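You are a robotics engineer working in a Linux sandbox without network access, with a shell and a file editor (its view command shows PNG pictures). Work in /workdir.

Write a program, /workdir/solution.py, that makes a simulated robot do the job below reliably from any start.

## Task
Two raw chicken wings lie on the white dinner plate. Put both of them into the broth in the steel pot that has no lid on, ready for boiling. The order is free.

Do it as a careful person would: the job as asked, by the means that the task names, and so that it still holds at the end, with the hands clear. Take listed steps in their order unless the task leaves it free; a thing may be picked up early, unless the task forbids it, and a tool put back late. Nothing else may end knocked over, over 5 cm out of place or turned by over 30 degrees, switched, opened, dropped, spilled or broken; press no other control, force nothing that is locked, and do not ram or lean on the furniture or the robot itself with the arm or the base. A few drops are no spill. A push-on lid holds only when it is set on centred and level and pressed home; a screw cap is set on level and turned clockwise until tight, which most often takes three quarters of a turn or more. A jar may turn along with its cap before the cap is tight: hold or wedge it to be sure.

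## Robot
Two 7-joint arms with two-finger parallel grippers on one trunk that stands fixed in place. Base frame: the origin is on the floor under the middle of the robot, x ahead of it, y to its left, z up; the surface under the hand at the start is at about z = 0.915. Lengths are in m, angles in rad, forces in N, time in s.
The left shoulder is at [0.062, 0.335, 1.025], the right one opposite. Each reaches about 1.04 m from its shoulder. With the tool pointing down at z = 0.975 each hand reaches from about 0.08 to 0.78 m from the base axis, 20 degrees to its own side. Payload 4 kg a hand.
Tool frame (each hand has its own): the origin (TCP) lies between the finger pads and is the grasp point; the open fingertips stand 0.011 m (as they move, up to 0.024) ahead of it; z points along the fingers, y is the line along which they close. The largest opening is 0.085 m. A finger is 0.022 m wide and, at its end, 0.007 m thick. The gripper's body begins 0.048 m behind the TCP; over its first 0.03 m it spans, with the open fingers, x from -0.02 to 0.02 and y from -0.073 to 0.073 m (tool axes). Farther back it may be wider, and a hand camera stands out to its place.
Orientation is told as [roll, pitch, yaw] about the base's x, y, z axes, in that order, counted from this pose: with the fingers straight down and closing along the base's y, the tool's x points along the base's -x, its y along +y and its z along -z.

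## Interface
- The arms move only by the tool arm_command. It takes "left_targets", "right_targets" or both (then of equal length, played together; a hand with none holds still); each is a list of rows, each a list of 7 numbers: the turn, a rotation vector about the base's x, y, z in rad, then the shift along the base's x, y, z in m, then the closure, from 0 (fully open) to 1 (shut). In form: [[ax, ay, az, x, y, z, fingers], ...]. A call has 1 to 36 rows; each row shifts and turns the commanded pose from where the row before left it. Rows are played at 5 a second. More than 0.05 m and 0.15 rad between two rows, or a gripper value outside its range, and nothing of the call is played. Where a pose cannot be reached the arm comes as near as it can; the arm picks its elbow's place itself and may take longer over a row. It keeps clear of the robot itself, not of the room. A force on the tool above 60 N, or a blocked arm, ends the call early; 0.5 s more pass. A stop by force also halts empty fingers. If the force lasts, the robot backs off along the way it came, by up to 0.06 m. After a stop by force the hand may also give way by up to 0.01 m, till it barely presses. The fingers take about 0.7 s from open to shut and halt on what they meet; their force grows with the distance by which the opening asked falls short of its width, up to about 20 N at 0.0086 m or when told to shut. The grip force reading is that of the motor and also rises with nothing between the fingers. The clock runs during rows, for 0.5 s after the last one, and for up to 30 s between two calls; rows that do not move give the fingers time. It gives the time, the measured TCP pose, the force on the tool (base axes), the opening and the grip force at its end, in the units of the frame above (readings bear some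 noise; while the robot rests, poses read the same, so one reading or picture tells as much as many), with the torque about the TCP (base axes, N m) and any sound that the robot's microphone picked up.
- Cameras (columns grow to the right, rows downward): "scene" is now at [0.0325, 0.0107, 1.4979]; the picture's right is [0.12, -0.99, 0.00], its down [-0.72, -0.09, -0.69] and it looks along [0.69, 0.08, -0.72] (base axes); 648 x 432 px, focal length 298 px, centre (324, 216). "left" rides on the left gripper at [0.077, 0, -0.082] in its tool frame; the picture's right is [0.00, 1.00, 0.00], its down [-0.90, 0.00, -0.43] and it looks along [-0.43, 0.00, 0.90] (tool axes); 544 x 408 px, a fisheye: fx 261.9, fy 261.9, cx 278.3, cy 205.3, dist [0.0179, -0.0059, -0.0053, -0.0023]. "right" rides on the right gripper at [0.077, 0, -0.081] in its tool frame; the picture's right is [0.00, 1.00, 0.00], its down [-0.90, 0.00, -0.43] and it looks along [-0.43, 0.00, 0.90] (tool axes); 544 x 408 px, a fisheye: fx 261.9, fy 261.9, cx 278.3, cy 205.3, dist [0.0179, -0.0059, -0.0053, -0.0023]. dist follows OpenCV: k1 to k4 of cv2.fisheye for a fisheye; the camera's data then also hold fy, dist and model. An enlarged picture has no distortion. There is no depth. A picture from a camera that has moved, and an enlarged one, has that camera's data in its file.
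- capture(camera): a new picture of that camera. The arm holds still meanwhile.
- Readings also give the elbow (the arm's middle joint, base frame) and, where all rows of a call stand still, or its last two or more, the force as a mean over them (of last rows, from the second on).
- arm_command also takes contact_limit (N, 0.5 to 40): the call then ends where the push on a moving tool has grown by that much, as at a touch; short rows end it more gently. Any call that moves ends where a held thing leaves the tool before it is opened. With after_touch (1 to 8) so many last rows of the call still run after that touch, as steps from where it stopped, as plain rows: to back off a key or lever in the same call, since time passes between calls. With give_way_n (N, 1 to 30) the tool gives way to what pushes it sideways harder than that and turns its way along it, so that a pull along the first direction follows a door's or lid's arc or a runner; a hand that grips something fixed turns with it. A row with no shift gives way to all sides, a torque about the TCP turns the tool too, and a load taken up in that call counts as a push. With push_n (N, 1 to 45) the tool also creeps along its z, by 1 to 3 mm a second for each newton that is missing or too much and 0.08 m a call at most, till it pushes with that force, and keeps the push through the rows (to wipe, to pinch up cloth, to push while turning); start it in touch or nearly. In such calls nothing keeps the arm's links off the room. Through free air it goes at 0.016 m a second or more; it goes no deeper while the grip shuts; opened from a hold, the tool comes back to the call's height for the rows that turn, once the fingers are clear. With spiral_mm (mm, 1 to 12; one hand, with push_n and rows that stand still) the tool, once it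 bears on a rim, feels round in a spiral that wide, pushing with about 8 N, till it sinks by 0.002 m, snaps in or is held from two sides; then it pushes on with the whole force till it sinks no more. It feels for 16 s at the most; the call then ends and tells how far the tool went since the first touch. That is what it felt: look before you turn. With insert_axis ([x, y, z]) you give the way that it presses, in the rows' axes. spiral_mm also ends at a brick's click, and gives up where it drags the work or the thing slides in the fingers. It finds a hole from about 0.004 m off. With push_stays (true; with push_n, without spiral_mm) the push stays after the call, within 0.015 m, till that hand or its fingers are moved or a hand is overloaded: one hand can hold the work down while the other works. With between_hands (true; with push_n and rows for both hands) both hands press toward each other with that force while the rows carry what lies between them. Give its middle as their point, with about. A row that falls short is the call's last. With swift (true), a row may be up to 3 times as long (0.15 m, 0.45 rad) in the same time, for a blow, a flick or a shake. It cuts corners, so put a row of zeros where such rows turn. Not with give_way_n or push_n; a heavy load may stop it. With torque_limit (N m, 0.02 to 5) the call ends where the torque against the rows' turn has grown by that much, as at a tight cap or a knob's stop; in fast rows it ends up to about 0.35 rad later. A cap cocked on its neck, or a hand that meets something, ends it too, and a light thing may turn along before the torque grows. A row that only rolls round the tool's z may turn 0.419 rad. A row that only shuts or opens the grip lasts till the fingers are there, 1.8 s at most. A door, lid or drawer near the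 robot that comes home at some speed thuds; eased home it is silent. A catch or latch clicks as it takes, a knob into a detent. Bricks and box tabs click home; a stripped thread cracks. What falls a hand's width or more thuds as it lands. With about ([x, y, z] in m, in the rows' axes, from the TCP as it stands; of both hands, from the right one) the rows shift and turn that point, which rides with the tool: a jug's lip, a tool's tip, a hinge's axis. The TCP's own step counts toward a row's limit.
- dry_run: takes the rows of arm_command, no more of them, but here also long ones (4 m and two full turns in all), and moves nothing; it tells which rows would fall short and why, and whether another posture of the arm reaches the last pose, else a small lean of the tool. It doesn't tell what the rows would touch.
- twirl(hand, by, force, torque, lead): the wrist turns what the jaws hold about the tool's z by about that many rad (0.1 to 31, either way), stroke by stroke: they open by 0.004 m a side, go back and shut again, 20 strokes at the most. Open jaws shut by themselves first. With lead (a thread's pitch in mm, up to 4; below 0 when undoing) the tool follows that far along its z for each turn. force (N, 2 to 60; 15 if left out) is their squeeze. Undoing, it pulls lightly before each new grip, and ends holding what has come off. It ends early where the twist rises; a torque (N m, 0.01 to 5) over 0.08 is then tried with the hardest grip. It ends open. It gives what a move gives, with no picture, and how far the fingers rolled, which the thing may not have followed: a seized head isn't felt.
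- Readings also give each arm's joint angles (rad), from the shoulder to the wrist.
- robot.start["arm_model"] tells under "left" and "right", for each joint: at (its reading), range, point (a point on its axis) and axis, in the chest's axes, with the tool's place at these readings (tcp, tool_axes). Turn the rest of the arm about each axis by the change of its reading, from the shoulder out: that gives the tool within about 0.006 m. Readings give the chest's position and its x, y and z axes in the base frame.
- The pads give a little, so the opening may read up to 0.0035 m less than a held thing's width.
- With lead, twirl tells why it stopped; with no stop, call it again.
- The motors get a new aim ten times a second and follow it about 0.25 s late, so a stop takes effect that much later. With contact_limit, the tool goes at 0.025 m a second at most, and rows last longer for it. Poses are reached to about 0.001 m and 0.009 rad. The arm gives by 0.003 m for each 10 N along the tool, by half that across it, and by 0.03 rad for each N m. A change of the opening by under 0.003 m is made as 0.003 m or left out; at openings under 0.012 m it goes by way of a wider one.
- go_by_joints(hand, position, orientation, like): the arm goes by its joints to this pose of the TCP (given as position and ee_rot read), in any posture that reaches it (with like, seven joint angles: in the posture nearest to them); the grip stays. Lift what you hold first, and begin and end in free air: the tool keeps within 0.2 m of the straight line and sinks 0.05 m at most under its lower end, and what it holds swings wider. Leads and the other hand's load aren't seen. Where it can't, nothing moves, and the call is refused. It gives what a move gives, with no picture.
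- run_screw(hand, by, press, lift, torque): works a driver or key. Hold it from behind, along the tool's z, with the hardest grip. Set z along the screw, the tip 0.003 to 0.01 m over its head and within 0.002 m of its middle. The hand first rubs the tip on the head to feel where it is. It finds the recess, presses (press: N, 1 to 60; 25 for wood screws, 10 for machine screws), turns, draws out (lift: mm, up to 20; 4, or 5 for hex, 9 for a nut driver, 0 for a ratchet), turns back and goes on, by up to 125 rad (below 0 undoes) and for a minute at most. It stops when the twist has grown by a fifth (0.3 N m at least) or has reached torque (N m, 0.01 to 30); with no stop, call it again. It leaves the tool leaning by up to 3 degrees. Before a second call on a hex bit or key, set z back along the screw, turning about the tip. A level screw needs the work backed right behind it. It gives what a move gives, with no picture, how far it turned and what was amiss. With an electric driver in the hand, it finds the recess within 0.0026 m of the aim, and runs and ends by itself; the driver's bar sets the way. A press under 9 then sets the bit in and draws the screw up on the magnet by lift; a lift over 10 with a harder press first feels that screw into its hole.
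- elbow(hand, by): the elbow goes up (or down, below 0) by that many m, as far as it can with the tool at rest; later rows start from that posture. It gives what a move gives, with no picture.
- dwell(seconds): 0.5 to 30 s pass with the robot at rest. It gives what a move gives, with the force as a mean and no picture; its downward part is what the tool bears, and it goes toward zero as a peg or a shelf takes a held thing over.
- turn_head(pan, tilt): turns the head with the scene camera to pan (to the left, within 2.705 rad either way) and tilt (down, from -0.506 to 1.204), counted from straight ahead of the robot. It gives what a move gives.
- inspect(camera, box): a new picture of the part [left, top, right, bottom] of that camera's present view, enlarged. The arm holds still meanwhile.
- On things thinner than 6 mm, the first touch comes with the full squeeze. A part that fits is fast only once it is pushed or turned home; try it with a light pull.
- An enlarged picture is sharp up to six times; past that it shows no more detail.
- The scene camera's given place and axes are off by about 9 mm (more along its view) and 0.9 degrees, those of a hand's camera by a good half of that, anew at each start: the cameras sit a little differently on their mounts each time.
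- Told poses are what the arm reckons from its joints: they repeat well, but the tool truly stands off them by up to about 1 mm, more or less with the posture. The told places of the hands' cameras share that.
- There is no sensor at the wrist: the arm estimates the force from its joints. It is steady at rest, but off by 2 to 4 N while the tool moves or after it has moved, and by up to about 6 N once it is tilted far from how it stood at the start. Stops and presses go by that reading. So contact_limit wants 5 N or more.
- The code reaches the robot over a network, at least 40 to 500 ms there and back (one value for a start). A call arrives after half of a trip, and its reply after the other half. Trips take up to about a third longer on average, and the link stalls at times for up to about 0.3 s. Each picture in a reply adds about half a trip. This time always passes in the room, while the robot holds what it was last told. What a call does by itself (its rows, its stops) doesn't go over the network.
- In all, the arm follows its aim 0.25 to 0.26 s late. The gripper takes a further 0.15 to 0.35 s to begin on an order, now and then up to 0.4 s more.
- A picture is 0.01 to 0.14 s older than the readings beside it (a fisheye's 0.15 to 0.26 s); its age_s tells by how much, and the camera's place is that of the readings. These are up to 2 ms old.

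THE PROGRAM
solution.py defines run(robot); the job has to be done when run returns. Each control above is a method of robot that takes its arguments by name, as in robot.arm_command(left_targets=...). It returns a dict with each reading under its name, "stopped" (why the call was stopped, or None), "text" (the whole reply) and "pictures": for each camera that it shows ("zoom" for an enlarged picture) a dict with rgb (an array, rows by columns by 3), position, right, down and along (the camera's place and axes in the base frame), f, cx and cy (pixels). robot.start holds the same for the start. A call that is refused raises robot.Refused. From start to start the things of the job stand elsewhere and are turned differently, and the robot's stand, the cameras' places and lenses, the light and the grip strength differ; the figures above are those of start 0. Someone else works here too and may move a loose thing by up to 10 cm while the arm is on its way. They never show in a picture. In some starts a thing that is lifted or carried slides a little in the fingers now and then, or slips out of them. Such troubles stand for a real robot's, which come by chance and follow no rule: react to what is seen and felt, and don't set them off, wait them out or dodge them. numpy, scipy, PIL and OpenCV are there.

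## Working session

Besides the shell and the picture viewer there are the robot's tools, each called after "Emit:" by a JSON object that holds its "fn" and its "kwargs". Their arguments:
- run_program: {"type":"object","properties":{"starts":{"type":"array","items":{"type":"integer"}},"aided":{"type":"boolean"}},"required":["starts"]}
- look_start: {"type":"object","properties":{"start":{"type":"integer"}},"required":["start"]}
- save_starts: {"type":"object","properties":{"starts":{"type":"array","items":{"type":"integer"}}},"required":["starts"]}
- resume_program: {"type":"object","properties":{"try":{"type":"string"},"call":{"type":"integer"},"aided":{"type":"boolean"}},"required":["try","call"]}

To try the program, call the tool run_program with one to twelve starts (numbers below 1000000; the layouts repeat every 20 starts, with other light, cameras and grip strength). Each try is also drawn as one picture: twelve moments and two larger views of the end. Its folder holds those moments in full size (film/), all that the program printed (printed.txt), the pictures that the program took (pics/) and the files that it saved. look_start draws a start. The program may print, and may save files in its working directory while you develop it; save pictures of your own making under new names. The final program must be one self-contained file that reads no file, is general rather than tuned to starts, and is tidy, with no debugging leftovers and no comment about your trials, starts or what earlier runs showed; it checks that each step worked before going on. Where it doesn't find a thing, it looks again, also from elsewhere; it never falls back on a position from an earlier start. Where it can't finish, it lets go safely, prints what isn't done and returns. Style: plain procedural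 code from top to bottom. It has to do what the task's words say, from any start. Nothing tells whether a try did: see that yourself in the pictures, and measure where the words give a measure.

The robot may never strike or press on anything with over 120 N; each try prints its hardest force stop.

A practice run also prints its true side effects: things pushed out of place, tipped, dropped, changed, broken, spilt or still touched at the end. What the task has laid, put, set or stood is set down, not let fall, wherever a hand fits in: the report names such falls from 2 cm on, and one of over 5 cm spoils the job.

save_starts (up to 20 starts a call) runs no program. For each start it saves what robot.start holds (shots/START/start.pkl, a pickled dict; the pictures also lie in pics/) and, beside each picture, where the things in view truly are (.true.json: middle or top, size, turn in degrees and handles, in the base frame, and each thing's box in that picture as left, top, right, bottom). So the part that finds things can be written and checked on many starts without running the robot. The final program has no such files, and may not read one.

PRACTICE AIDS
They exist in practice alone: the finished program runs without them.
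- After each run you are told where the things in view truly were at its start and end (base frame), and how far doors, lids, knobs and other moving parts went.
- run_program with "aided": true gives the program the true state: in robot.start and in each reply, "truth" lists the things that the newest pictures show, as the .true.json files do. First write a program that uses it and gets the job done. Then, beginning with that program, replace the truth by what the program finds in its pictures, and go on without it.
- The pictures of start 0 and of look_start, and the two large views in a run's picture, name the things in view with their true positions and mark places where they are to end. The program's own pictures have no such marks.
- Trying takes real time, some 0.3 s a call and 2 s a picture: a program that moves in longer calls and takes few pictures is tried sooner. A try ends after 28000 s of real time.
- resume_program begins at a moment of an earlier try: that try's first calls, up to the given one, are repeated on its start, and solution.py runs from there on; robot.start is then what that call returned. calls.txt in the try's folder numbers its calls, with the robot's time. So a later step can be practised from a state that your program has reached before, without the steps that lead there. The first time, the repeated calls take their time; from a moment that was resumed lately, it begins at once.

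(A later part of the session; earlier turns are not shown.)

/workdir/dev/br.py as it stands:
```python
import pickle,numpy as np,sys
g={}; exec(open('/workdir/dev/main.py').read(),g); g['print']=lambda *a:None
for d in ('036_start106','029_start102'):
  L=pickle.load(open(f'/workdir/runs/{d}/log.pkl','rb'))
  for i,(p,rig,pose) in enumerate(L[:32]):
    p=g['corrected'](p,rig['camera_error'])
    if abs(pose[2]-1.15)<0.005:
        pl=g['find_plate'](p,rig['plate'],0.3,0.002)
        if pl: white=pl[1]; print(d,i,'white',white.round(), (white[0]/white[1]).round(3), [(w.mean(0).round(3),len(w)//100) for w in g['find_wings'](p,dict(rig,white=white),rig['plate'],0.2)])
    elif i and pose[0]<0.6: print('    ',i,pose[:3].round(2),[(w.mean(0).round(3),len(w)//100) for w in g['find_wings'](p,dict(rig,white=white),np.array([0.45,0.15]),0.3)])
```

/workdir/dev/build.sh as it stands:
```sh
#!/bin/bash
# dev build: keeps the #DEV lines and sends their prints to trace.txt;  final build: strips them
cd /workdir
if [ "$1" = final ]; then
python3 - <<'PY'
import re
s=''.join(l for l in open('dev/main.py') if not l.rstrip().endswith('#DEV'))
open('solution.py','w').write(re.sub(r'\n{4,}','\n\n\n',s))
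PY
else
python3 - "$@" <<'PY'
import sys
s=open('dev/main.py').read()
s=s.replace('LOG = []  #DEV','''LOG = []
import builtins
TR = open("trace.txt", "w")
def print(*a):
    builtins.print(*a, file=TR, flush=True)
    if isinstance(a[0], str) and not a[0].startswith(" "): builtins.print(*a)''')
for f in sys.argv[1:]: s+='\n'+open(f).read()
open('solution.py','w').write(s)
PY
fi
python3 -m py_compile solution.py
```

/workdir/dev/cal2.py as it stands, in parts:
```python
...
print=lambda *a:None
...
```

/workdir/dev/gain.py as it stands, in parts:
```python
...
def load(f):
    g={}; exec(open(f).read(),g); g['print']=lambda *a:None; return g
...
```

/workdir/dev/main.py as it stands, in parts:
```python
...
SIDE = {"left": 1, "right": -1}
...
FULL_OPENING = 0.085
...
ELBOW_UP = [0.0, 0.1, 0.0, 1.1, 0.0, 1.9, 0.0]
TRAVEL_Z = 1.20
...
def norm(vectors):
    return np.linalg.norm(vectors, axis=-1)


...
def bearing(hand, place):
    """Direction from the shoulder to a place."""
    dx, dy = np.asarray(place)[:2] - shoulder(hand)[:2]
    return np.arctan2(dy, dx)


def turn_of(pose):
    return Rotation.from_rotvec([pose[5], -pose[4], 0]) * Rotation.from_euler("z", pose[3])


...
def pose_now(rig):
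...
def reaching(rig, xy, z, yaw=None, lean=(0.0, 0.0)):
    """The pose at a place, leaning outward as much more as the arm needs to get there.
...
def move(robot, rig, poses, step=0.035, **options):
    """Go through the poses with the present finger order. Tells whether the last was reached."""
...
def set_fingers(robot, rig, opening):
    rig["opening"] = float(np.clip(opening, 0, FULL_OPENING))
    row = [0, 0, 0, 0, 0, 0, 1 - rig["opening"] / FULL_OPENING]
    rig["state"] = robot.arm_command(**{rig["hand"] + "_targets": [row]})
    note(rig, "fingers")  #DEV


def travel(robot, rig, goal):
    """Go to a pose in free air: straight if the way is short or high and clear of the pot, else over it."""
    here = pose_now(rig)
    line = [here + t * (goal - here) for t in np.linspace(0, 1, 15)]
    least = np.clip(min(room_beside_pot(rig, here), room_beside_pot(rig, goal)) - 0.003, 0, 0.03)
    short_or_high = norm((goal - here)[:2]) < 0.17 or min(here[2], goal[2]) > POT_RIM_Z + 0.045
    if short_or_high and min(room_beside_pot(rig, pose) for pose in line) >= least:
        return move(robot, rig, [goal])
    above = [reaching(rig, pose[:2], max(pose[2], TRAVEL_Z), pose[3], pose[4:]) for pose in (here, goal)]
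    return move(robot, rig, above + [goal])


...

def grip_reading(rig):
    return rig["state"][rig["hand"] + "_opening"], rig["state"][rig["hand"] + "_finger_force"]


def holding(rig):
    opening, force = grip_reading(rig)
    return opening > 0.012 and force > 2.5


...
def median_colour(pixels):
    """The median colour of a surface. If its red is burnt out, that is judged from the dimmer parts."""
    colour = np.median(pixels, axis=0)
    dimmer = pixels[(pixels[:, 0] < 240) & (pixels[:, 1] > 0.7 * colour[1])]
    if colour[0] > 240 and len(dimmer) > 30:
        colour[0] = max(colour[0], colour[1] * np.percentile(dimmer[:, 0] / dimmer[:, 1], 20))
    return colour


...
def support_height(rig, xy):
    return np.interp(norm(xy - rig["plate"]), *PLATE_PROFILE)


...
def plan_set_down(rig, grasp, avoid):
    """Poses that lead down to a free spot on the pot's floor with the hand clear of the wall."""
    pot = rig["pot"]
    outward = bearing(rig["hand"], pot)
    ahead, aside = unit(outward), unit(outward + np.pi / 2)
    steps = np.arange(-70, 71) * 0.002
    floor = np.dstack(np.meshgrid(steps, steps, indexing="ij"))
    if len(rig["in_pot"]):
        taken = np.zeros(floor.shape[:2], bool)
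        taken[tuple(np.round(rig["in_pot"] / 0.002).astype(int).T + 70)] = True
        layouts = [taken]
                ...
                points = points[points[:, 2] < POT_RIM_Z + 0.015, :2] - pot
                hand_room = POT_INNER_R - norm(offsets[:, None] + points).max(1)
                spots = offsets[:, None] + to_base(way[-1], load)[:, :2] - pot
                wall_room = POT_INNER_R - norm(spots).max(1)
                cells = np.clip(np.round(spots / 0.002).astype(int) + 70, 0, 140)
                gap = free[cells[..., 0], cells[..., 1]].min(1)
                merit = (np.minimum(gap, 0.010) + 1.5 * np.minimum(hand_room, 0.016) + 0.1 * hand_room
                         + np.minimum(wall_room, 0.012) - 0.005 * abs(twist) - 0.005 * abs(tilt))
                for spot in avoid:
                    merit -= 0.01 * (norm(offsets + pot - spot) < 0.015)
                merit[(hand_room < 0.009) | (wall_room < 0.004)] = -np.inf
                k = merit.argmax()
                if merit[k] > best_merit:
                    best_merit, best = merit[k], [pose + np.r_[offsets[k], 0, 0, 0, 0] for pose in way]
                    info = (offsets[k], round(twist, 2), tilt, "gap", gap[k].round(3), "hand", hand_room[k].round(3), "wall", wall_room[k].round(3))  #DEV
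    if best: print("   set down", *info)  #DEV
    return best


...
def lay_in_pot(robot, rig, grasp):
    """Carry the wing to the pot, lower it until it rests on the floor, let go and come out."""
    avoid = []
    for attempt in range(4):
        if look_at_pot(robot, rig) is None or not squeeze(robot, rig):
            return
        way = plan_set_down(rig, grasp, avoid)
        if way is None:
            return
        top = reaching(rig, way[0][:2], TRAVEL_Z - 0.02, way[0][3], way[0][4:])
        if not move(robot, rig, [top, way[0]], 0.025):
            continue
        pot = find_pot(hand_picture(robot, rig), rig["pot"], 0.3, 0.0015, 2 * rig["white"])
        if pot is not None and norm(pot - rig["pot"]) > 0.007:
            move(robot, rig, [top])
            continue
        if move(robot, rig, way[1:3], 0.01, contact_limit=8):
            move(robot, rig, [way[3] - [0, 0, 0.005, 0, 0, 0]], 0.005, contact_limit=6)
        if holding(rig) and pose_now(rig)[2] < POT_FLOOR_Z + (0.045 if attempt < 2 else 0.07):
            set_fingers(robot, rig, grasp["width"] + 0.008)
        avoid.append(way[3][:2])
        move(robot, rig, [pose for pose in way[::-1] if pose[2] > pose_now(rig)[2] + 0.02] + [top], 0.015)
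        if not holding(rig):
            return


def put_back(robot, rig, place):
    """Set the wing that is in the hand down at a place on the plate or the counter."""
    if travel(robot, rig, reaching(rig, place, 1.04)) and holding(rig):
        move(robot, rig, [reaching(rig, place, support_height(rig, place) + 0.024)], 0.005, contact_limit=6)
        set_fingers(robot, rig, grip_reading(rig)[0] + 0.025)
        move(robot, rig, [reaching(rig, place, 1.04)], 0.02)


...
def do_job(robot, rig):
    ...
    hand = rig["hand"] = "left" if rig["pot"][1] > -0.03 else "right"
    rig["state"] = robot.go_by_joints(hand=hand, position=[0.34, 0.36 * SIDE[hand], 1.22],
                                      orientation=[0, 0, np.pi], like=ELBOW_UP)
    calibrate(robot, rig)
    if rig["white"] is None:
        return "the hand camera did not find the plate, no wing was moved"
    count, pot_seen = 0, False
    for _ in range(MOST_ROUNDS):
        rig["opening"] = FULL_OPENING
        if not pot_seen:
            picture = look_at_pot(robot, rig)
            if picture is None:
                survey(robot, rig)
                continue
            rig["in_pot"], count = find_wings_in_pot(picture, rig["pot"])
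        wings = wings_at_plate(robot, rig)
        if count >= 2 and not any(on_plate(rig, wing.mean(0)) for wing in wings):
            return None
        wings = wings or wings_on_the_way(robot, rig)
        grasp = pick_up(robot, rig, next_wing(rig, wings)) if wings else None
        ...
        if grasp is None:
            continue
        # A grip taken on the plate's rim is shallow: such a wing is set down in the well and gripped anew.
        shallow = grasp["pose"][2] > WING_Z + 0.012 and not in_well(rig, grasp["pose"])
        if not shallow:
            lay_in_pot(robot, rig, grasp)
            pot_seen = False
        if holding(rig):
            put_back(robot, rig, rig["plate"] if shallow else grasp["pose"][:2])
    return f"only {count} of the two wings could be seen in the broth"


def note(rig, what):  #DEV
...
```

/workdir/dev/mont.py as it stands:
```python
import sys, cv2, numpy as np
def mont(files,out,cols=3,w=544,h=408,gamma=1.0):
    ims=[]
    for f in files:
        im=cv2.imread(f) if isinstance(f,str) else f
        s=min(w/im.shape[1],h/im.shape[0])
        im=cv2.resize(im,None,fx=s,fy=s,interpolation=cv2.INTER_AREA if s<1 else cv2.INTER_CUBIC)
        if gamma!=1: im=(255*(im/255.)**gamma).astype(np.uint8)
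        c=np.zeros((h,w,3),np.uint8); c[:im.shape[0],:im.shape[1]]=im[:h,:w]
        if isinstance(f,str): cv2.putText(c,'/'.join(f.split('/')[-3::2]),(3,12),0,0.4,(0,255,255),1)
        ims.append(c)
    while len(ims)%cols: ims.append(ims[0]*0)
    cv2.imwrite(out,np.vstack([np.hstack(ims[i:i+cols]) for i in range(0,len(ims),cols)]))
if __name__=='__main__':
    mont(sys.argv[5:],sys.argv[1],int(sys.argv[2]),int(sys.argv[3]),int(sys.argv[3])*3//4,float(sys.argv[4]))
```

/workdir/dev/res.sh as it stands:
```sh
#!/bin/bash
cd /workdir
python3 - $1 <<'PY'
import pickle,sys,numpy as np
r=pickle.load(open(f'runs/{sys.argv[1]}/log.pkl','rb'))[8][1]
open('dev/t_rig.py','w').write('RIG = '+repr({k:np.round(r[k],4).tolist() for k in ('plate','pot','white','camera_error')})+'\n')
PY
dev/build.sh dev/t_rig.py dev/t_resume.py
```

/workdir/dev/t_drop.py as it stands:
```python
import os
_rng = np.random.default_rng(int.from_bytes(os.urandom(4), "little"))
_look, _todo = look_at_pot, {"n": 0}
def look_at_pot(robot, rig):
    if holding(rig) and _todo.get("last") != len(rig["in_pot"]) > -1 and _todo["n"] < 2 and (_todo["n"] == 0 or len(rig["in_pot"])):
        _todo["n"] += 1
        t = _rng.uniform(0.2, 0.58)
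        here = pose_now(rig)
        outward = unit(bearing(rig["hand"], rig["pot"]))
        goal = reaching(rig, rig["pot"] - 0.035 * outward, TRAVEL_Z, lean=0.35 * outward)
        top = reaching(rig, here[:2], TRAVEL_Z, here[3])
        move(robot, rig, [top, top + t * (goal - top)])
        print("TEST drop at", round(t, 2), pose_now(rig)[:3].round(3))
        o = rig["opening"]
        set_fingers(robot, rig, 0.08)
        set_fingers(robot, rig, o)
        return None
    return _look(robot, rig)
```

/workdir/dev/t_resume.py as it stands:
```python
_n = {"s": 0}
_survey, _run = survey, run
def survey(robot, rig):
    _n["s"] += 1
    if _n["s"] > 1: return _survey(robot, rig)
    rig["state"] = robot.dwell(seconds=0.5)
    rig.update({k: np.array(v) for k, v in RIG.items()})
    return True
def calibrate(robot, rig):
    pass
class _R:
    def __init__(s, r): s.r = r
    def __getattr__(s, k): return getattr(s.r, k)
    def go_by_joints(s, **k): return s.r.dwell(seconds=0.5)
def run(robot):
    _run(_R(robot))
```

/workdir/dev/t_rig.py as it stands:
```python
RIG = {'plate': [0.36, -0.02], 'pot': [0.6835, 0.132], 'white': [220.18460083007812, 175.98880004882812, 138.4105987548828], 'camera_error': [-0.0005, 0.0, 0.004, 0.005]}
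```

```bash
cd /workdir && python3 - <<'E'
p='dev/main.py'
s=open(p).read()
s=s.replace("(pixels[:, 0] < 240) & (pixels[:, 1] > 0.7 * colour[1])","(pixels[:, 0] < 248) & (pixels[:, 1] > 0.78 * colour[1])").replace("np.percentile(dimmer[:, 0] / dimmer[:, 1], 20)","np.percentile(dimmer[:, 0] / dimmer[:, 1], 60)")
open(p,'w').write(s)
E
python3 dev/br.py | head -24; sed -i 's/^TOPS=.*/TOPS=(0,262,285)/' dev/gain.py; time python3 dev/gain.py dev/main.py 1; python3 - <<'E'
import pickle
for r in pickle.load(open('/workdir/dev/gain.pkl','rb')):
    if (r[2]<0.3 and r[1]=='on') or (r[0]==0 and r[2]<0.8): print(r)
E
```

```text
036_start106 1 white [279. 228. 188.] 1.221 []
     2 [0.48 0.08 1.2 ] [(array([0.518, 0.277]), 46)]
     3 [0.42 0.2  1.2 ] [(array([0.519, 0.283]), 47)]
     4 [0.44 0.36 1.1 ] [(array([0.519, 0.289]), 47)]
036_start106 5 white [256. 215. 176.] 1.192 []
     6 [0.49 0.08 1.2 ] [(array([0.519, 0.276]), 48)]
     7 [0.42 0.21 1.2 ] [(array([0.519, 0.282]), 48)]
     8 [ 0.55 -0.06  1.2 ] []
     9 [0.37 0.14 1.07] [(array([0.509, 0.278]), 40)]
     10 [0.43 0.35 1.1 ] [(array([0.518, 0.287]), 48)]
036_start106 11 white [271. 226. 185.] 1.203 []
     12 [0.48 0.08 1.2 ] [(array([0.512, 0.37 ]), 51)]
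     13 [0.42 0.2  1.2 ] [(array([0.507, 0.375]), 50)]
     14 [ 0.55 -0.05  1.2 ] []
036_start106 16 white [235. 203. 167.] 1.157 []
     17 [0.49 0.07 1.2 ] [(array([0.511, 0.37 ]), 55)]
     18 [0.42 0.2  1.2 ] [(array([0.507, 0.375]), 51)]
     19 [ 0.55 -0.06  1.2 ] [(array([0.344, 0.14 ]), 43)]
036_start106 21 white [270. 222. 183.] 1.213 []
     22 [0.49 0.08 1.2 ] [(array([0.511, 0.371]), 50)]
     23 [0.42 0.2  1.2 ] [(array([0.509, 0.374]), 47)]
     24 [0.51 0.42 1.07] [(array([0.508, 0.376]), 46)]
036_start106 25 white [255. 214. 175.] 1.191 []
     26 [0.48 0.07 1.2 ] [(array([0.508, 0.372]), 54)]
0 on 275 lost 0 poor 0 median 1.0
0 off 385 lost 0 poor 0 median 1.0
262 on 275 lost 2 poor 0 median 0.98
262 off 385 lost 0 poor 10 median 0.99
262 extra 2 lost 2 poor 0 median 0.0
285 on 275 lost 8 poor 10 median 0.94
285 off 385 lost 2 poor 10 median 0.98
285 extra 18 lost 18 poor 0 median 0.0
(285, 'on', 0.0, 'runs/032_start108/log.pkl', 4, array([ 0.413, -0.071]))
(262, 'on', 0.0, 'runs/033_start105/log.pkl', 4, array([ 0.414, -0.068]))
(285, 'on', 0, 'runs/033_start105/log.pkl', 4, array([ 0.312, -0.071]))
(285, 'on', 0, 'runs/033_start105/log.pkl', 4, array([ 0.414, -0.068]))
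(285, 'on', 0.0, 'runs/033_start107/log.pkl', 4, array([ 0.412, -0.119]))
(285, 'on', 0.0, 'runs/033_start108/log.pkl', 4, array([ 0.413, -0.072]))
(262, 'on', 0.0, 'runs/034_start105/log.pkl', 4, array([ 0.412, -0.068]))
(285, 'on', 0, 'runs/034_start105/log.pkl', 4, array([ 0.31, -0.07]))
(285, 'on', 0, 'runs/034_start105/log.pkl', 4, array([ 0.412, -0.068]))
(285, 'on', 0.0, 'runs/034_start108/log.pkl', 4, array([ 0.413, -0.072]))
real	4m40.142s
user	7m27.261s
sys	1m9.864s
```

```bash
cd /workdir && python3 - <<'E'
import pickle,sys,numpy as np,cv2
sys.path.insert(0,'dev')
from mont import mont
g={}; exec(open('/workdir/dev/main.py').read(),g)
ims=[]
for d in ('033_start105','033_start107','033_start108'):
  p,rig,pose=pickle.load(open(f'runs/{d}/log.pkl','rb'))[4]
  p=g['corrected'](p,rig['camera_error'])
  w0=g['find_plate'](p,rig['plate'],0.3,0.002)[1]
  for top in (w0[0],262,285):
    q=dict(p,rgb=np.clip(p['rgb']*float(top/w0[0]),0,255).astype(np.uint8))
    w=g['find_plate'](q,rig['plate'],0.3,0.002)[1]
    W=g['find_wings'](q,dict(rig,white=w),rig['plate'],0.2)
    rgb,xy,seen=g['top_view'](q,rig['plate'],0.15,0.938,0.001)
    red,green,blue=np.moveaxis(np.log((cv2.GaussianBlur(rgb,(0,0),1.2)+3)/(w+3)),-1,0)
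    ims+= [rgb[::-1,::-1,::-1].astype(np.uint8).copy(), cv2.applyColorMap(np.clip((red-green+0.1)*500,0,255).astype(np.uint8)[::-1,::-1].copy(),cv2.COLORMAP_JET)]
mont(ims,'dev/o.png',6,301,301)
E
```

```text
   plate ring 0.77 [ 0.362 -0.069] [164. 129. 100.]
   plate ring 0.77 [ 0.362 -0.069] [164. 129. 100.]
   blob [ 0.312 -0.071] 45 True True True [-0.08, 0.23, 0.17]
   blob [ 0.414 -0.068] 42 True True True [-0.06, 0.19, 0.15]
   plate ring 0.77 [ 0.362 -0.069] [261. 205. 159.]
   blob [ 0.312 -0.071] 46 True True True [-0.09, 0.22, 0.17]
   blob [ 0.414 -0.068] 42 True True True [-0.06, 0.19, 0.15]
   plate ring 0.77 [ 0.362 -0.069] [285. 223. 173.]
   blob [ 0.31  -0.069] 41 True True True [-0.12, 0.19, 0.18]
   blob [ 0.414 -0.063] 37 True True False [-0.11, 0.15, 0.15]
   plate ring 0.71 [ 0.36 -0.12] [202. 173. 140.]
   plate ring 0.71 [ 0.36 -0.12] [202. 173. 140.]
   blob [ 0.31  -0.121] 44 True True True [-0.12, 0.23, 0.2]
   blob [ 0.412 -0.119] 42 True True True [-0.08, 0.19, 0.15]
   plate ring 0.7 [ 0.36 -0.12] [261. 224. 181.]
   blob [ 0.31  -0.121] 44 True True True [-0.12, 0.23, 0.21]
   blob [ 0.412 -0.119] 42 True True True [-0.08, 0.18, 0.16]
   plate ring 0.7 [ 0.36 -0.12] [282. 243. 197.]
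   blob [ 0.31  -0.121] 43 True True True [-0.13, 0.22, 0.21]
   blob [ 0.412 -0.116] 39 True True True [-0.11, 0.16, 0.16]
   plate ring 0.77 [ 0.36  -0.075] [200. 160. 114.]
   plate ring 0.77 [ 0.36  -0.075] [200. 160. 114.]
   blob [ 0.31  -0.076] 45 True True True [-0.1, 0.23, 0.16]
   blob [ 0.413 -0.072] 42 True True True [-0.11, 0.19, 0.13]
   plate ring 0.76 [ 0.36  -0.075] [258. 209. 149.]
   blob [ 0.31  -0.076] 46 True True True [-0.09, 0.23, 0.16]
   blob [ 0.413 -0.073] 43 True True True [-0.1, 0.2, 0.13]
   plate ring 0.76 [ 0.36  -0.075] [278. 228. 162.]
   blob [ 0.311 -0.077] 46 True True True [-0.1, 0.21, 0.16]
   blob [ 0.413 -0.073] 44 True True True [-0.11, 0.19, 0.13]
```

View /workdir/dev/o.png

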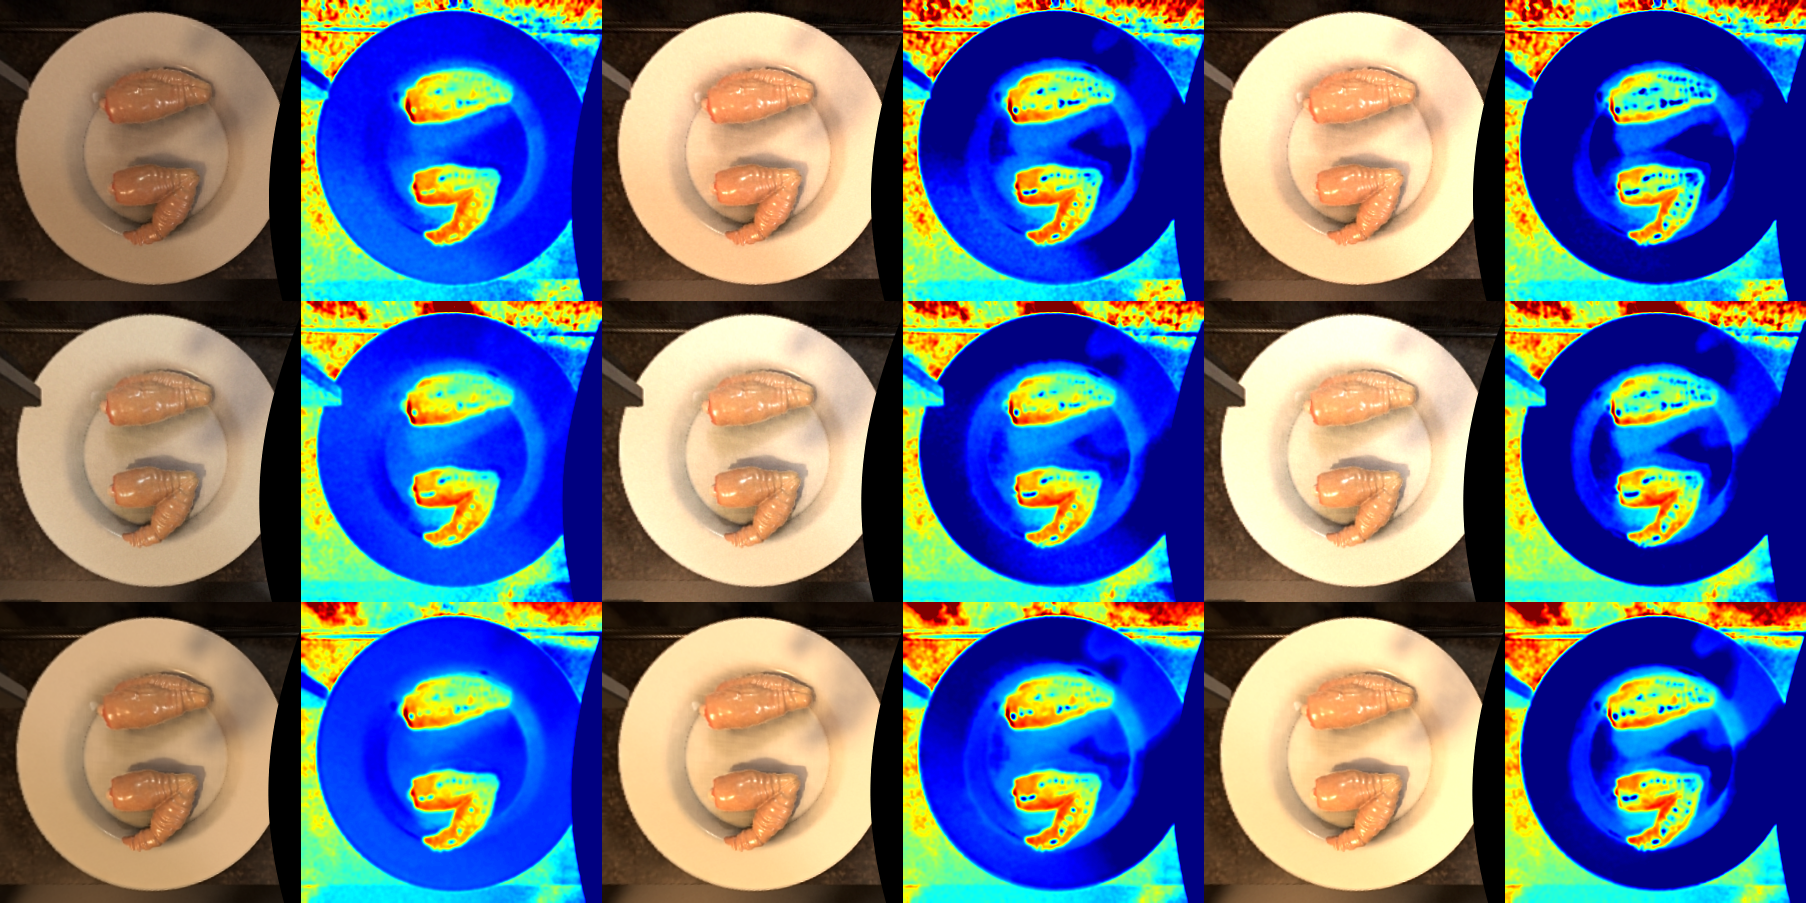

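```bash
cd /workdir && python3 - <<'E'
import glob,re,numpy as np
rows=[]; bad=[]
for f in sorted(glob.glob('runs/*/trace.txt')):
    plate=None
    for l in open(f):
        m=re.search(r'plate ring ([\d.]+) \[([^\]]*)\]',l)
        if m and float(m.group(1))>0.6: plate=np.array(m.group(2).split(),float)
        m=re.search(r'blob \[([^\]]*)\] (\d+) (\w+) (\w+) (\w+) \[([^\]]*)\]',l)
        if m and plate is not None and np.linalg.norm(np.array(m.group(1).split(),float)-plate)<0.1:
            v=[float(x) for x in m.group(6).split(',')]
            (rows if m.group(3,4,5)==('True',)*3 else bad).append((v[1],int(m.group(2)),f.split('/')[1],m.group(3,4,5),v))
rows.sort(); print(len(rows),np.percentile([r[0] for r in rows],[0,1,5,50,95,100])); print(rows[:12]); print(len(bad)); print(*bad[:25],sep='\n')
E
```

```text
523 [0.18 0.18 0.19 0.21 0.25 0.29]
[(0.18, 42, '022_start101', ('True', 'True', 'True'), [-0.14, 0.18, 0.14]), (0.18, 42, '022_start101', ('True', 'True', 'True'), [-0.13, 0.18, 0.15]), (0.18, 42, '025_start101', ('True', 'True', 'True'), [-0.2, 0.18, 0.13]), (0.18, 42, '025_start101', ('True', 'True', 'True'), [-0.13, 0.18, 0.14]), (0.18, 42, '032_start101', ('True', 'True', 'True'), [-0.14, 0.18, 0.14]), (0.18, 42, '033_start101', ('True', 'True', 'True'), [-0.13, 0.18, 0.14]), (0.18, 42, '034_start101', ('True', 'True', 'True'), [-0.23, 0.18, 0.13]), (0.18, 42, '034_start101', ('True', 'True', 'True'), [-0.13, 0.18, 0.14]), (0.18, 43, '022_start101', ('True', 'True', 'True'), [-0.23, 0.18, 0.13]), (0.18, 43, '022_start105', ('True', 'True', 'True'), [-0.14, 0.18, 0.1]), (0.18, 43, '022_start107', ('True', 'True', 'True'), [-0.1, 0.18, 0.12]), (0.18, 43, '025_start105', ('True', 'True', 'True'), [-0.15, 0.18, 0.1])]
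7
(0.15, 91, '036_start106', ('True', 'True', 'False'), [-0.02, 0.15, 0.0])
(0.13, 173, '036_start106', ('True', 'False', 'False'), [-0.15, 0.13, -0.01])
(0.12, 90, '036_start106', ('True', 'True', 'False'), [-0.12, 0.12, -0.01])
(0.13, 67, '036_start106', ('True', 'True', 'False'), [-0.06, 0.13, 0.01])
(0.12, 35, '036_start106', ('True', 'True', 'False'), [-0.09, 0.12, 0.01])
(0.13, 22, '036_start106', ('True', 'True', 'False'), [-0.12, 0.13, 0.02])
(0.12, 51, '036_start106', ('True', 'True', 'False'), [-0.12, 0.12, 0.01])
```

```bash
cd /workdir && dev/res.sh 034_start106
```

```text
(no output)
```

Emit:
{"fn": "resume_program", "kwargs": {"try": "034_start106", "call": 125}}

```text
start 106: the program ran to its end; ended at 349 s after 72 calls; force stops 0; side effects: wing was dropped, not set down; chicken wing was let fall 23 cm into its place; picture: runs/037_start106/film.png
truly, at the start (base frame, m): chicken wing middle [0.414, -0.02, 0.938]; stock pot middle [0.68, 0.133, 1.003], turned -90.0 degrees; chicken wing middle [0.317, -0.022, 0.936]; foam meat tray middle [0.623, -0.181, 0.938], turned -97.0 degrees; soaked meat pad middle [0.622, -0.183, 0.922], its own corners [[0.566, -0.041, 0.921], [0.529, -0.297, 0.921], [0.669, -0.32, 0.928], [0.708, -0.068, 0.925]], 100% lying open; dinner plate middle [0.36, -0.02, 0.927], turned -90.0 degrees; tongs middle [0.656, -0.545, 0.93], turned 0.0 degrees; salt canister lid middle [0.789, 0.427, 1.06], turned -28.0 degrees; top pantry drawers pan drawer middle [0.447, -0.08, 0.782], slid to 0.0 (shut 0.0, open 0.475)
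truly, at the end (base frame, m): stock pot middle [0.68, 0.133, 1.003], turned -90.0 degrees; chicken wing middle [0.614, 0.129, 0.936]; salt canister lid middle [0.789, 0.427, 1.06], turned -28.0 degrees; tongs middle [0.656, -0.545, 0.93], turned 0.0 degrees; dinner plate middle [0.36, -0.02, 0.927], turned -90.0 degrees
truly, parts that move: top pantry drawers pan drawer slides from 0 (shut) to 475 (open) mm: 0 at the start, 0 to 0 on the way, 0 at the end; left rear knob turns from 180 (shut) to 0 (open) degrees: 180 at the start, 180 to 180 on the way, 180 at the end; left front knob turns from 180 (shut) to 0 (open) degrees: 180 at the start, 180 to 180 on the way, 180 at the end; timer start button slides from 0 (shut) to 4 (open) mm: -0 at the start, -0 to -0 on the way, -0 at the end
Both wings lie in the broth.
```

```bash
cd /workdir && grep -v "blob\|ring" runs/037_start106/trace.txt | cut -c1-170 | head -90; grep "plate ring" runs/037_start106/trace.txt | head -3
```

```text
242.6 move [ 0.649  0.143  1.2    2.832  0.337 -0.105] [-0.6, 1.6, -0.9] 0.085 0.0852 0.0  
   in pot [(array([0.682, 0.175]), 32)]
245.5 move [ 0.334  0.01   1.15   2.283 -0.001  0.002] [-0.2, -1.6, 0.7] 0.085 0.0852 0.0  
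247.5 move [ 0.485  0.077  1.2    2.599  0.032 -0.021] [0.8, -0.5, 0.8] 0.085 0.0852 0.0  
250.8 move [ 0.439  0.35   1.1    3.198  0.257 -0.236] [0.2, 0.3, -1.9] 0.085 0.0852 0.0  
   grasp 8.58 [ 0.518  0.261  0.942  5.411  0.257 -0.306] 0.041 0.0545
254.1 move [ 0.464  0.322  1.065  4.295  0.264 -0.267] [-0.2, 1.4, 0.2] 0.0545 0.0544 0.1  [('left hand out of reach, approached as far as the arm can', 'row 10 (row 10: 
256.7 move [ 0.439  0.349  1.1    3.201  0.256 -0.239] [-1.9, 1.8, 0.6] 0.0545 0.0544 0.1  
260.6 move [0.336 0.011 1.15  2.28  0.002 0.007] [-0.5, 0.6, 0.7] 0.085 0.0852 0.0  
262.5 move [ 0.486  0.075  1.2    2.606  0.034 -0.026] [-1.6, -0.6, -1.5] 0.085 0.0852 0.1  
266.5 move [ 0.437  0.349  1.1    3.188  0.257 -0.231] [-1.1, 1.5, -0.6] 0.085 0.0852 0.0  
   grasp 5.95 [ 0.498  0.306  0.94   2.443  0.306 -0.257] 0.061 0.077
   slide [ 0.52   0.239  0.941  2.932  0.662 -0.45 ] [-0.021  0.077]
269.8 move [ 0.49   0.259  1.016  2.937  0.662 -0.449] [-2.1, 1.6, -2.3] 0.0 0.0 24.7  
271.2 move [ 0.52   0.239  0.98   2.934  0.665 -0.447] [-0.4, 1.4, -1.9] 0.0 0.0 24.2  
273.7 move [ 0.521  0.238  0.945  2.932  0.669 -0.447] [-2.0, 1.5, 1.1] 0.0 0.0 23.6 stopped in row 8 (left hand): the force on the tool changed by as much as was asked; 
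277.7 move [ 0.501  0.307  0.94   2.914  0.661 -0.473] [4.6, -12.3, 5.6] 0.0 0.0 24.1  
279.5 move [ 0.44   0.356  1.006  2.928  0.661 -0.455] [-1.9, 1.6, -0.5] 0.0 0.0 24.2  
284.3 move [0.336 0.008 1.149 2.281 0.004 0.003] [-1.8, -0.5, 1.4] 0.085 0.0852 0.1  
286.2 move [ 0.486  0.076  1.2    2.6    0.03  -0.026] [-2.5, -0.4, -0.5] 0.085 0.0852 0.1  
288.2 move [ 0.418  0.204  1.2    2.801  0.005 -0.002] [-1.8, 1.5, 1.0] 0.085 0.0852 0.2  
   grasp 8.12 [0.503 0.354 0.939 4.538 0.    0.   ] 0.053 0.065
291.1 move [0.472 0.291 1.118 3.892 0.    0.003] [-1.3, -0.1, 0.7] 0.085 0.0852 0.1  [('left hand out of reach, approached as far as the arm can', 'row 10 (row 10: joint 
   grasp 7.74 [0.505 0.354 0.939 4.538 0.    0.   ] 0.052 0.066
292.8 move [0.472 0.293 1.115 3.906 0.    0.003] [0.3, 0.1, 1.3] 0.066 0.066 0.1  [('left hand out of reach, approached as far as the arm can', 'row 1 (row 1: joint 6, 7 
293.6 move [0.472 0.291 1.118 3.888 0.    0.003] [0.6, -1.2, 0.2] 0.066 0.066 0.2  
294.8 move [0.472 0.292 1.122 3.888 0.    0.003] [1.2, -1.1, -0.1] 0.085 0.0852 0.0  [('left hand out of reach, approached as far as the arm can', 'row 1 (row 1: joint 6,
295.9 move [0.471 0.292 1.125 3.883 0.007 0.003] [-0.2, -1.1, 1.3] 0.085 0.0852 0.1  [('left hand out of reach, approached as far as the arm can', 'row 1 (row 1: joint 6,
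298.6 move [0.418 0.204 1.2   2.801 0.001 0.004] [-0.9, -0.7, -0.2] 0.085 0.0852 0.0  
   grasp 8.13 [0.502 0.352 0.938 1.309 0.    0.   ] 0.055 0.0685
303.2 move [ 0.523  0.414  1.07   1.312 -0.003  0.003] [0.3, -2.2, -1.0] 0.085 0.0852 0.1  
   grasp 8.53 [0.506 0.352 0.939 1.92  0.    0.   ] 0.043 0.0535
305.3 move [ 0.507  0.352  1.039  1.923 -0.004  0.001] [-1.6, -0.1, 1.0] 0.0535 0.054 0.1  
306.2 move [ 0.505  0.353  1.004  1.92   0.002 -0.   ] [-0.3, 0.0, -0.4] 0.0535 0.054 0.1  
309.7 move [ 0.505  0.353  0.939  1.92   0.002 -0.   ] [-0.7, -0.6, 0.5] 0.0535 0.054 0.2  
310.9 fingers [0.505 0.353 0.94  1.92  0.004 0.   ] [-0.6, -0.6, 1.1] 0.0344 0.0352 3.5  
312.1 fingers [0.506 0.353 0.94  1.92  0.004 0.   ] [-1.0, -1.0, 2.9] 0.0258 0.0288 13.2  
313.7 move [0.505 0.353 0.965 1.92  0.004 0.   ] [-0.2, -1.2, -1.2] 0.0258 0.0284 12.1  
315.3 move [0.505 0.353 1.039 1.92  0.004 0.   ] [1.1, -0.8, -1.7] 0.0258 0.0284 11.5  
319.6 move [ 0.646  0.142  1.2    2.822  0.331 -0.11 ] [-0.3, 0.3, -0.5] 0.0258 0.0284 11.7  
   set down [-0.02  -0.032] 0.7 -0.28 gap 0.012 hand 0.022 wall 0.016
321.8 move [ 0.65   0.123  1.191  3.135  0.289 -0.227] [-0.1, 0.8, -2.5] 0.0258 0.0284 11.5  [('left hand out of reach, approached as far as the arm can', 'row 4 (row 4: 
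323.0 move [ 0.644  0.141  1.2    2.838  0.334 -0.102] [-0.8, -1.1, -2.2] 0.0258 0.0284 11.3  
   set down [-0.02  -0.032] 0.7 -0.28 gap 0.012 hand 0.022 wall 0.016
325.1 move [ 0.649  0.121  1.19   3.136  0.284 -0.227] [-1.3, 1.9, -1.2] 0.0258 0.0284 11.2  [('left hand out of reach, approached as far as the arm can', 'row 4 (row 4: 
326.3 move [ 0.645  0.143  1.2    2.836  0.333 -0.103] [-0.2, -0.2, -0.8] 0.0258 0.0284 11.4  
   set down [-0.02  -0.032] 0.7 -0.28 gap 0.012 hand 0.022 wall 0.016
328.1 move [ 0.649  0.124  1.19   3.149  0.288 -0.227] [-2.8, 0.7, -0.3] 0.0258 0.0284 11.7  [('left hand out of reach, approached as far as the arm can', 'row 4 (row 4: 
329.3 move [ 0.645  0.143  1.2    2.833  0.331 -0.105] [-0.1, -0.6, -1.8] 0.0258 0.0284 11.9  
   set down [-0.02  -0.032] 0.7 -0.28 gap 0.012 hand 0.022 wall 0.016
331.3 move [ 0.65   0.123  1.191  3.146  0.289 -0.231] [-2.3, 0.2, -2.1] 0.0258 0.0284 11.8  [('left hand out of reach, approached as far as the arm can', 'row 4 (row 4: 
332.1 move [ 0.649  0.123  1.193  3.144  0.288 -0.232] [-2.4, 0.9, -2.0] 0.0258 0.0284 11.8  [('left hand out of reach, approached as far as the arm can', 'row 1 (row 1: 
333.2 move [ 0.645  0.143  1.2    2.828  0.34  -0.106] [-1.6, 1.3, -1.3] 0.085 0.0852 0.0  [('heard', 'thud')]
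341.9 move [ 0.655  0.15   1.2    2.85   0.332 -0.102] [-1.1, 1.2, 0.2] 0.085 0.0852 0.1  
   in pot [(array([0.611, 0.133]), 33), (array([0.703, 0.187]), 36)]
345.7 move [ 0.332  0.013  1.15   2.279 -0.001  0.002] [-1.0, 0.5, 0.1] 0.085 0.0852 0.0  
348.5 move [ 0.38   0.331  1.2    3.139  0.007 -0.003] [-1.2, -1.0, -0.8] 0.085 0.0852 0.0  
Both wings lie in the broth.
   plate ring 0.9 [ 0.36 -0.02] [279. 228. 188.]
   plate ring 0.76 [ 0.362 -0.02 ] [251. 212. 174.]
   plate ring 0.88 [ 0.362 -0.02 ] [274. 228. 186.]
```

```bash
cd /workdir && python3 - <<'E'
p='dev/main.py'
s=open(p).read()
def rep(a,b):
    global s
    assert s.count(a)==1,(a,s.count(a))
    s=s.replace(a,b)
rep('''def grip_reading(rig):''','''def right_wrist(robot, rig):
    """A far lean can flip the wrist over, which leaves it little room to turn. Flip it back, high beside
    the body and with the hand nearly in line with the forearm, where that takes the least swing."""
    hand = rig["hand"]
    if rig["state"][hand + "_joint angles"][5] < 0:
        pose = np.array([0.54, 0.35 * SIDE[hand], 1.26, np.pi - 0.5, 1.0, 0.0])
        travel(robot, rig, pose)
        pose = pose_now(rig)
        print(" joints before", rig["state"][hand + "_joint angles"])  #DEV
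        if pose[2] > TRAVEL_Z:
            rig["state"] = robot.go_by_joints(hand=hand, position=pose[:3].tolist(), like=ELBOW_UP,
                                              orientation=turn_of(pose).as_euler("xyz").tolist())
        print(" joints after", rig["state"][hand + "_joint angles"])  #DEV


def grip_reading(rig):''')
rep('''                for spot in avoid:
                    merit -= 0.01 * (norm(offsets + pot - spot) < 0.015)
''','''                for pose in avoid:
                    merit -= 0.01 * (norm(offsets + pot - pose[:2]) < 0.015) + 0.01 * (abs(way[0][3] - pose[3]) < 0.5)
''')
rep('''"""Poses that lead down to a free spot on the pot's floor with the hand clear of the wall."""''','''"""Poses that lead down to a free spot on the pot's floor with the hand clear of the wall.
    They end, if possible, at another spot and turn than the poses to avoid."""''')
rep('''        top = reaching(rig, way[0][:2], TRAVEL_Z - 0.02, way[0][3], way[0][4:])
        if not move(robot, rig, [top, way[0]], 0.025):
            continue
''','''        hover, top = pose_now(rig), reaching(rig, way[0][:2], TRAVEL_Z - 0.02, way[0][3], way[0][4:])
        if not move(robot, rig, [top, way[0]], 0.025):
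            avoid.append(way[3])
            move(robot, rig, [hover])
            continue
''')
rep("avoid.append(way[3][:2])","avoid.append(way[3])")
rep('''    if travel(robot, rig, reaching(rig, place, 1.04)) and holding(rig):
        move(robot, rig, [reaching(rig, place, support_height(rig, place) + 0.024)], 0.005, contact_limit=6)
        set_fingers(robot, rig, grip_reading(rig)[0] + 0.025)
        move(robot, rig, [reaching(rig, place, 1.04)], 0.02)
''','''    here = pose_now(rig)
    yaw = here[3] + bearing(rig["hand"], place) - bearing(rig["hand"], here)
    above, low = (reaching(rig, place, z, yaw) for z in (1.04, support_height(rig, place) + 0.024))
    if travel(robot, rig, above) and holding(rig):
        move(robot, rig, [low], 0.005, contact_limit=6)
        if pose_now(rig)[2] < low[2] + 0.045:
            set_fingers(robot, rig, grip_reading(rig)[0] + 0.025)
        move(robot, rig, [above], 0.02)
''')
rep('''            put_back(robot, rig, rig["plate"] if shallow else grasp["pose"][:2])
''','''            put_back(robot, rig, rig["plate"] if shallow else grasp["pose"][:2])
        if holding(rig):
            return "a wing could not be set down in the pot"
''')
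rep('''        rig["opening"] = FULL_OPENING
        if not pot_seen:
''','''        rig["opening"] = FULL_OPENING
        right_wrist(robot, rig)
        if not pot_seen:
''')
s=s.replace("right_wrist","unflip_wrist")
open(p,'w').write(s)
E
cat > dev/t_resume.py <<'E'
_n = {"s": 0, "j": 0}
_survey, _run = survey, run
def survey(robot, rig):
    _n["s"] += 1
    if _n["s"] > 1: return _survey(robot, rig)
    rig["state"] = robot.dwell(seconds=0.5)
    rig.update({k: np.array(v) for k, v in RIG.items()})
    return True
def calibrate(robot, rig):
    pass
class _R:
    def __init__(s, r): s.r = r
    def __getattr__(s, k): return getattr(s.r, k)
    def go_by_joints(s, **k):
        _n["j"] += 1
        return s.r.dwell(seconds=0.5) if _n["j"] == 1 else s.r.go_by_joints(**k)
def run(robot):
    _run(_R(robot))
E
dev/res.sh 034_start106
```

```text
(no output)
```

Emit:
{"fn": "resume_program", "kwargs": {"try": "034_start106", "call": 131}}

```text
start 106: the program ran to its end; ended at 314 s after 33 calls; force stops 0; side effects: none; picture: runs/038_start106/film.png
truly, at the start (base frame, m): chicken wing middle [0.414, -0.02, 0.938]; stock pot middle [0.68, 0.133, 1.003], turned -90.0 degrees; chicken wing middle [0.317, -0.022, 0.936]; foam meat tray middle [0.623, -0.181, 0.938], turned -97.0 degrees; soaked meat pad middle [0.622, -0.183, 0.922], its own corners [[0.566, -0.041, 0.921], [0.529, -0.297, 0.921], [0.669, -0.32, 0.928], [0.708, -0.068, 0.925]], 100% lying open; dinner plate middle [0.36, -0.02, 0.927], turned -90.0 degrees; tongs middle [0.656, -0.545, 0.93], turned 0.0 degrees; salt canister lid middle [0.789, 0.427, 1.06], turned -28.0 degrees; top pantry drawers pan drawer middle [0.447, -0.08, 0.782], slid to 0.0 (shut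 0.0, open 0.475)
truly, at the end (base frame, m): stock pot middle [0.68, 0.133, 1.003], turned -90.0 degrees; salt canister lid middle [0.789, 0.427, 1.06], turned -28.0 degrees; dinner plate middle [0.36, -0.02, 0.927], turned -90.0 degrees; tongs middle [0.656, -0.545, 0.93], turned 0.0 degrees
truly, parts that move: top pantry drawers pan drawer slides from 0 (shut) to 475 (open) mm: 0 at the start, 0 to 0 on the way, 0 at the end; left rear knob turns from 180 (shut) to 0 (open) degrees: 180 at the start, 180 to 180 on the way, 180 at the end; left front knob turns from 180 (shut) to 0 (open) degrees: 180 at the start, 180 to 180 on the way, 180 at the end; timer start button slides from 0 (shut) to 4 (open) mm: -0 at the start, -0 to -0 on the way, -0 at the end
Both wings lie in the broth.
```

```bash
cd /workdir && grep -v "blob\|ring" runs/038_start106/trace.txt | cut -c1-230 | head -70
```

```text
249.0 move [ 0.54   0.351  1.26   2.641  1.    -0.004] [-1.5, 1.8, -1.5] 0.085 0.0852 0.0  
 joints before [-1.536, -0.452, -0.806, 1.798, 2.049, -0.976, -1.677]
 joints after [-1.033, -0.29, -0.62, 1.805, -0.744, 0.707, 1.206]
260.7 move [ 0.65   0.142  1.201  2.841  0.333 -0.105] [-2.1, 1.3, 1.3] 0.085 0.0852 0.2  
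   in pot [(array([0.683, 0.175]), 32)]
263.5 move [0.334 0.01  1.15  2.276 0.002 0.001] [0.3, -0.8, 0.9] 0.085 0.0852 0.0  
265.4 move [ 0.486  0.075  1.2    2.601  0.031 -0.024] [-0.8, -0.5, -0.8] 0.085 0.0852 0.1  
269.0 move [ 0.442  0.348  1.1    3.184  0.259 -0.237] [-1.3, -0.1, -1.2] 0.085 0.0852 0.1  
   grasp 8.77 [ 0.513  0.265  0.942  5.236  0.156 -0.125] 0.044 0.0565
273.6 move [ 0.498  0.278  1.041  5.238  0.15  -0.125] [-1.0, -0.4, -1.0] 0.0565 0.0564 0.1  
274.6 move [ 0.503  0.273  1.005  5.238  0.158 -0.125] [-0.2, -0.4, 0.9] 0.0565 0.0564 0.1  
278.3 move [ 0.512  0.266  0.943  5.238  0.158 -0.125] [-1.4, -0.7, -1.0] 0.0565 0.0564 0.1  
279.5 fingers [ 0.512  0.266  0.943  5.238  0.16  -0.124] [-1.2, -0.5, 0.5] 0.0352 0.0368 4.5  
280.7 fingers [ 0.512  0.266  0.944  5.238  0.16  -0.124] [-1.4, -0.3, 1.6] 0.0276 0.0312 12.4  
282.3 move [ 0.508  0.268  0.968  5.238  0.158 -0.125] [-1.6, 0.3, -3.1] 0.0276 0.0308 11.9  
283.9 move [ 0.496  0.277  1.041  5.238  0.158 -0.125] [0.7, 0.3, -0.8] 0.0276 0.0308 11.4  
289.9 move [ 0.648  0.142  1.2    2.827  0.336 -0.107] [-1.9, 1.7, -1.8] 0.0276 0.0304 11.8  
   set down [-0.012 -0.012] 0.0 -0.15 gap 0.01 hand 0.023 wall 0.033
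291.8 move [ 0.666  0.118  1.14   2.828  0.23  -0.228] [0.1, 1.2, -0.6] 0.0276 0.0304 11.5  
298.2 move [ 0.668  0.12   1.     2.832  0.1   -0.188] [-1.7, 1.0, -1.2] 0.0276 0.0304 11.3  
301.5 move [ 0.667  0.118  0.951  2.832  0.097 -0.19 ] [-0.4, 0.5, 1.6] 0.0276 0.0308 12.3 stopped in row 13 (left hand): the force on the tool changed by as much as was asked; the commanded pose now l 
302.7 fingers [ 0.667  0.118  0.95   2.832  0.097 -0.19 ] [-0.5, -0.1, 0.3] 0.052 0.0528 0.1  
306.9 move [ 0.667  0.118  1.18   2.824  0.281 -0.253] [-0.3, 0.0, -0.5] 0.052 0.0528 0.0  
307.9 move [ 0.646  0.143  1.2    2.834  0.335 -0.109] [-2.0, -0.2, -0.8] 0.085 0.0852 0.0  
   in pot [(array([0.676, 0.095]), 41), (array([0.685, 0.183]), 28)]
310.8 move [0.334 0.009 1.151 2.281 0.002 0.001] [0.1, 0.1, 0.1] 0.085 0.0852 0.0  
313.7 move [ 0.381  0.33   1.199  3.14  -0.    -0.004] [-0.3, -2.2, -0.5] 0.085 0.0852 0.1  
Both wings lie in the broth.
```

```bash
cd /workdir && python3 - <<'E'
p='dev/main.py'
s=open(p).read()
i=s.index('def unflip_wrist'); j=s.index('def grip_reading')
s=s[:i]+'''def unflip_wrist(robot, rig):
    """A far lean can flip the wrist over, which leaves it little room to turn. Flip it back, high beside
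    the body and with the hand nearly in line with the forearm, where that takes the least swing."""
    hand = rig["hand"]
    if rig["state"][hand + "_joint angles"][5] > 0:
        return
    pose = np.array([0.54, 0.35 * SIDE[hand], 1.26, np.pi - 0.5 * SIDE[hand], 1.0, 0.0])
    if travel(robot, rig, pose):
        print(" joints before", rig["state"][hand + "_joint angles"])  #DEV
        try:
            rig["state"] = robot.go_by_joints(hand=hand, position=pose[:3].tolist(), like=ELBOW_UP,
                                              orientation=turn_of(pose).as_euler("xyz").tolist())
        except robot.Refused:
            print("The wrist stays flipped; going on with it as it is.")
        print(" joints after", rig["state"][hand + "_joint angles"])  #DEV


'''+s[j:]
open(p,'w').write(s)
E
dev/build.sh dev/t_drop.py
```

```text
(no output)
```

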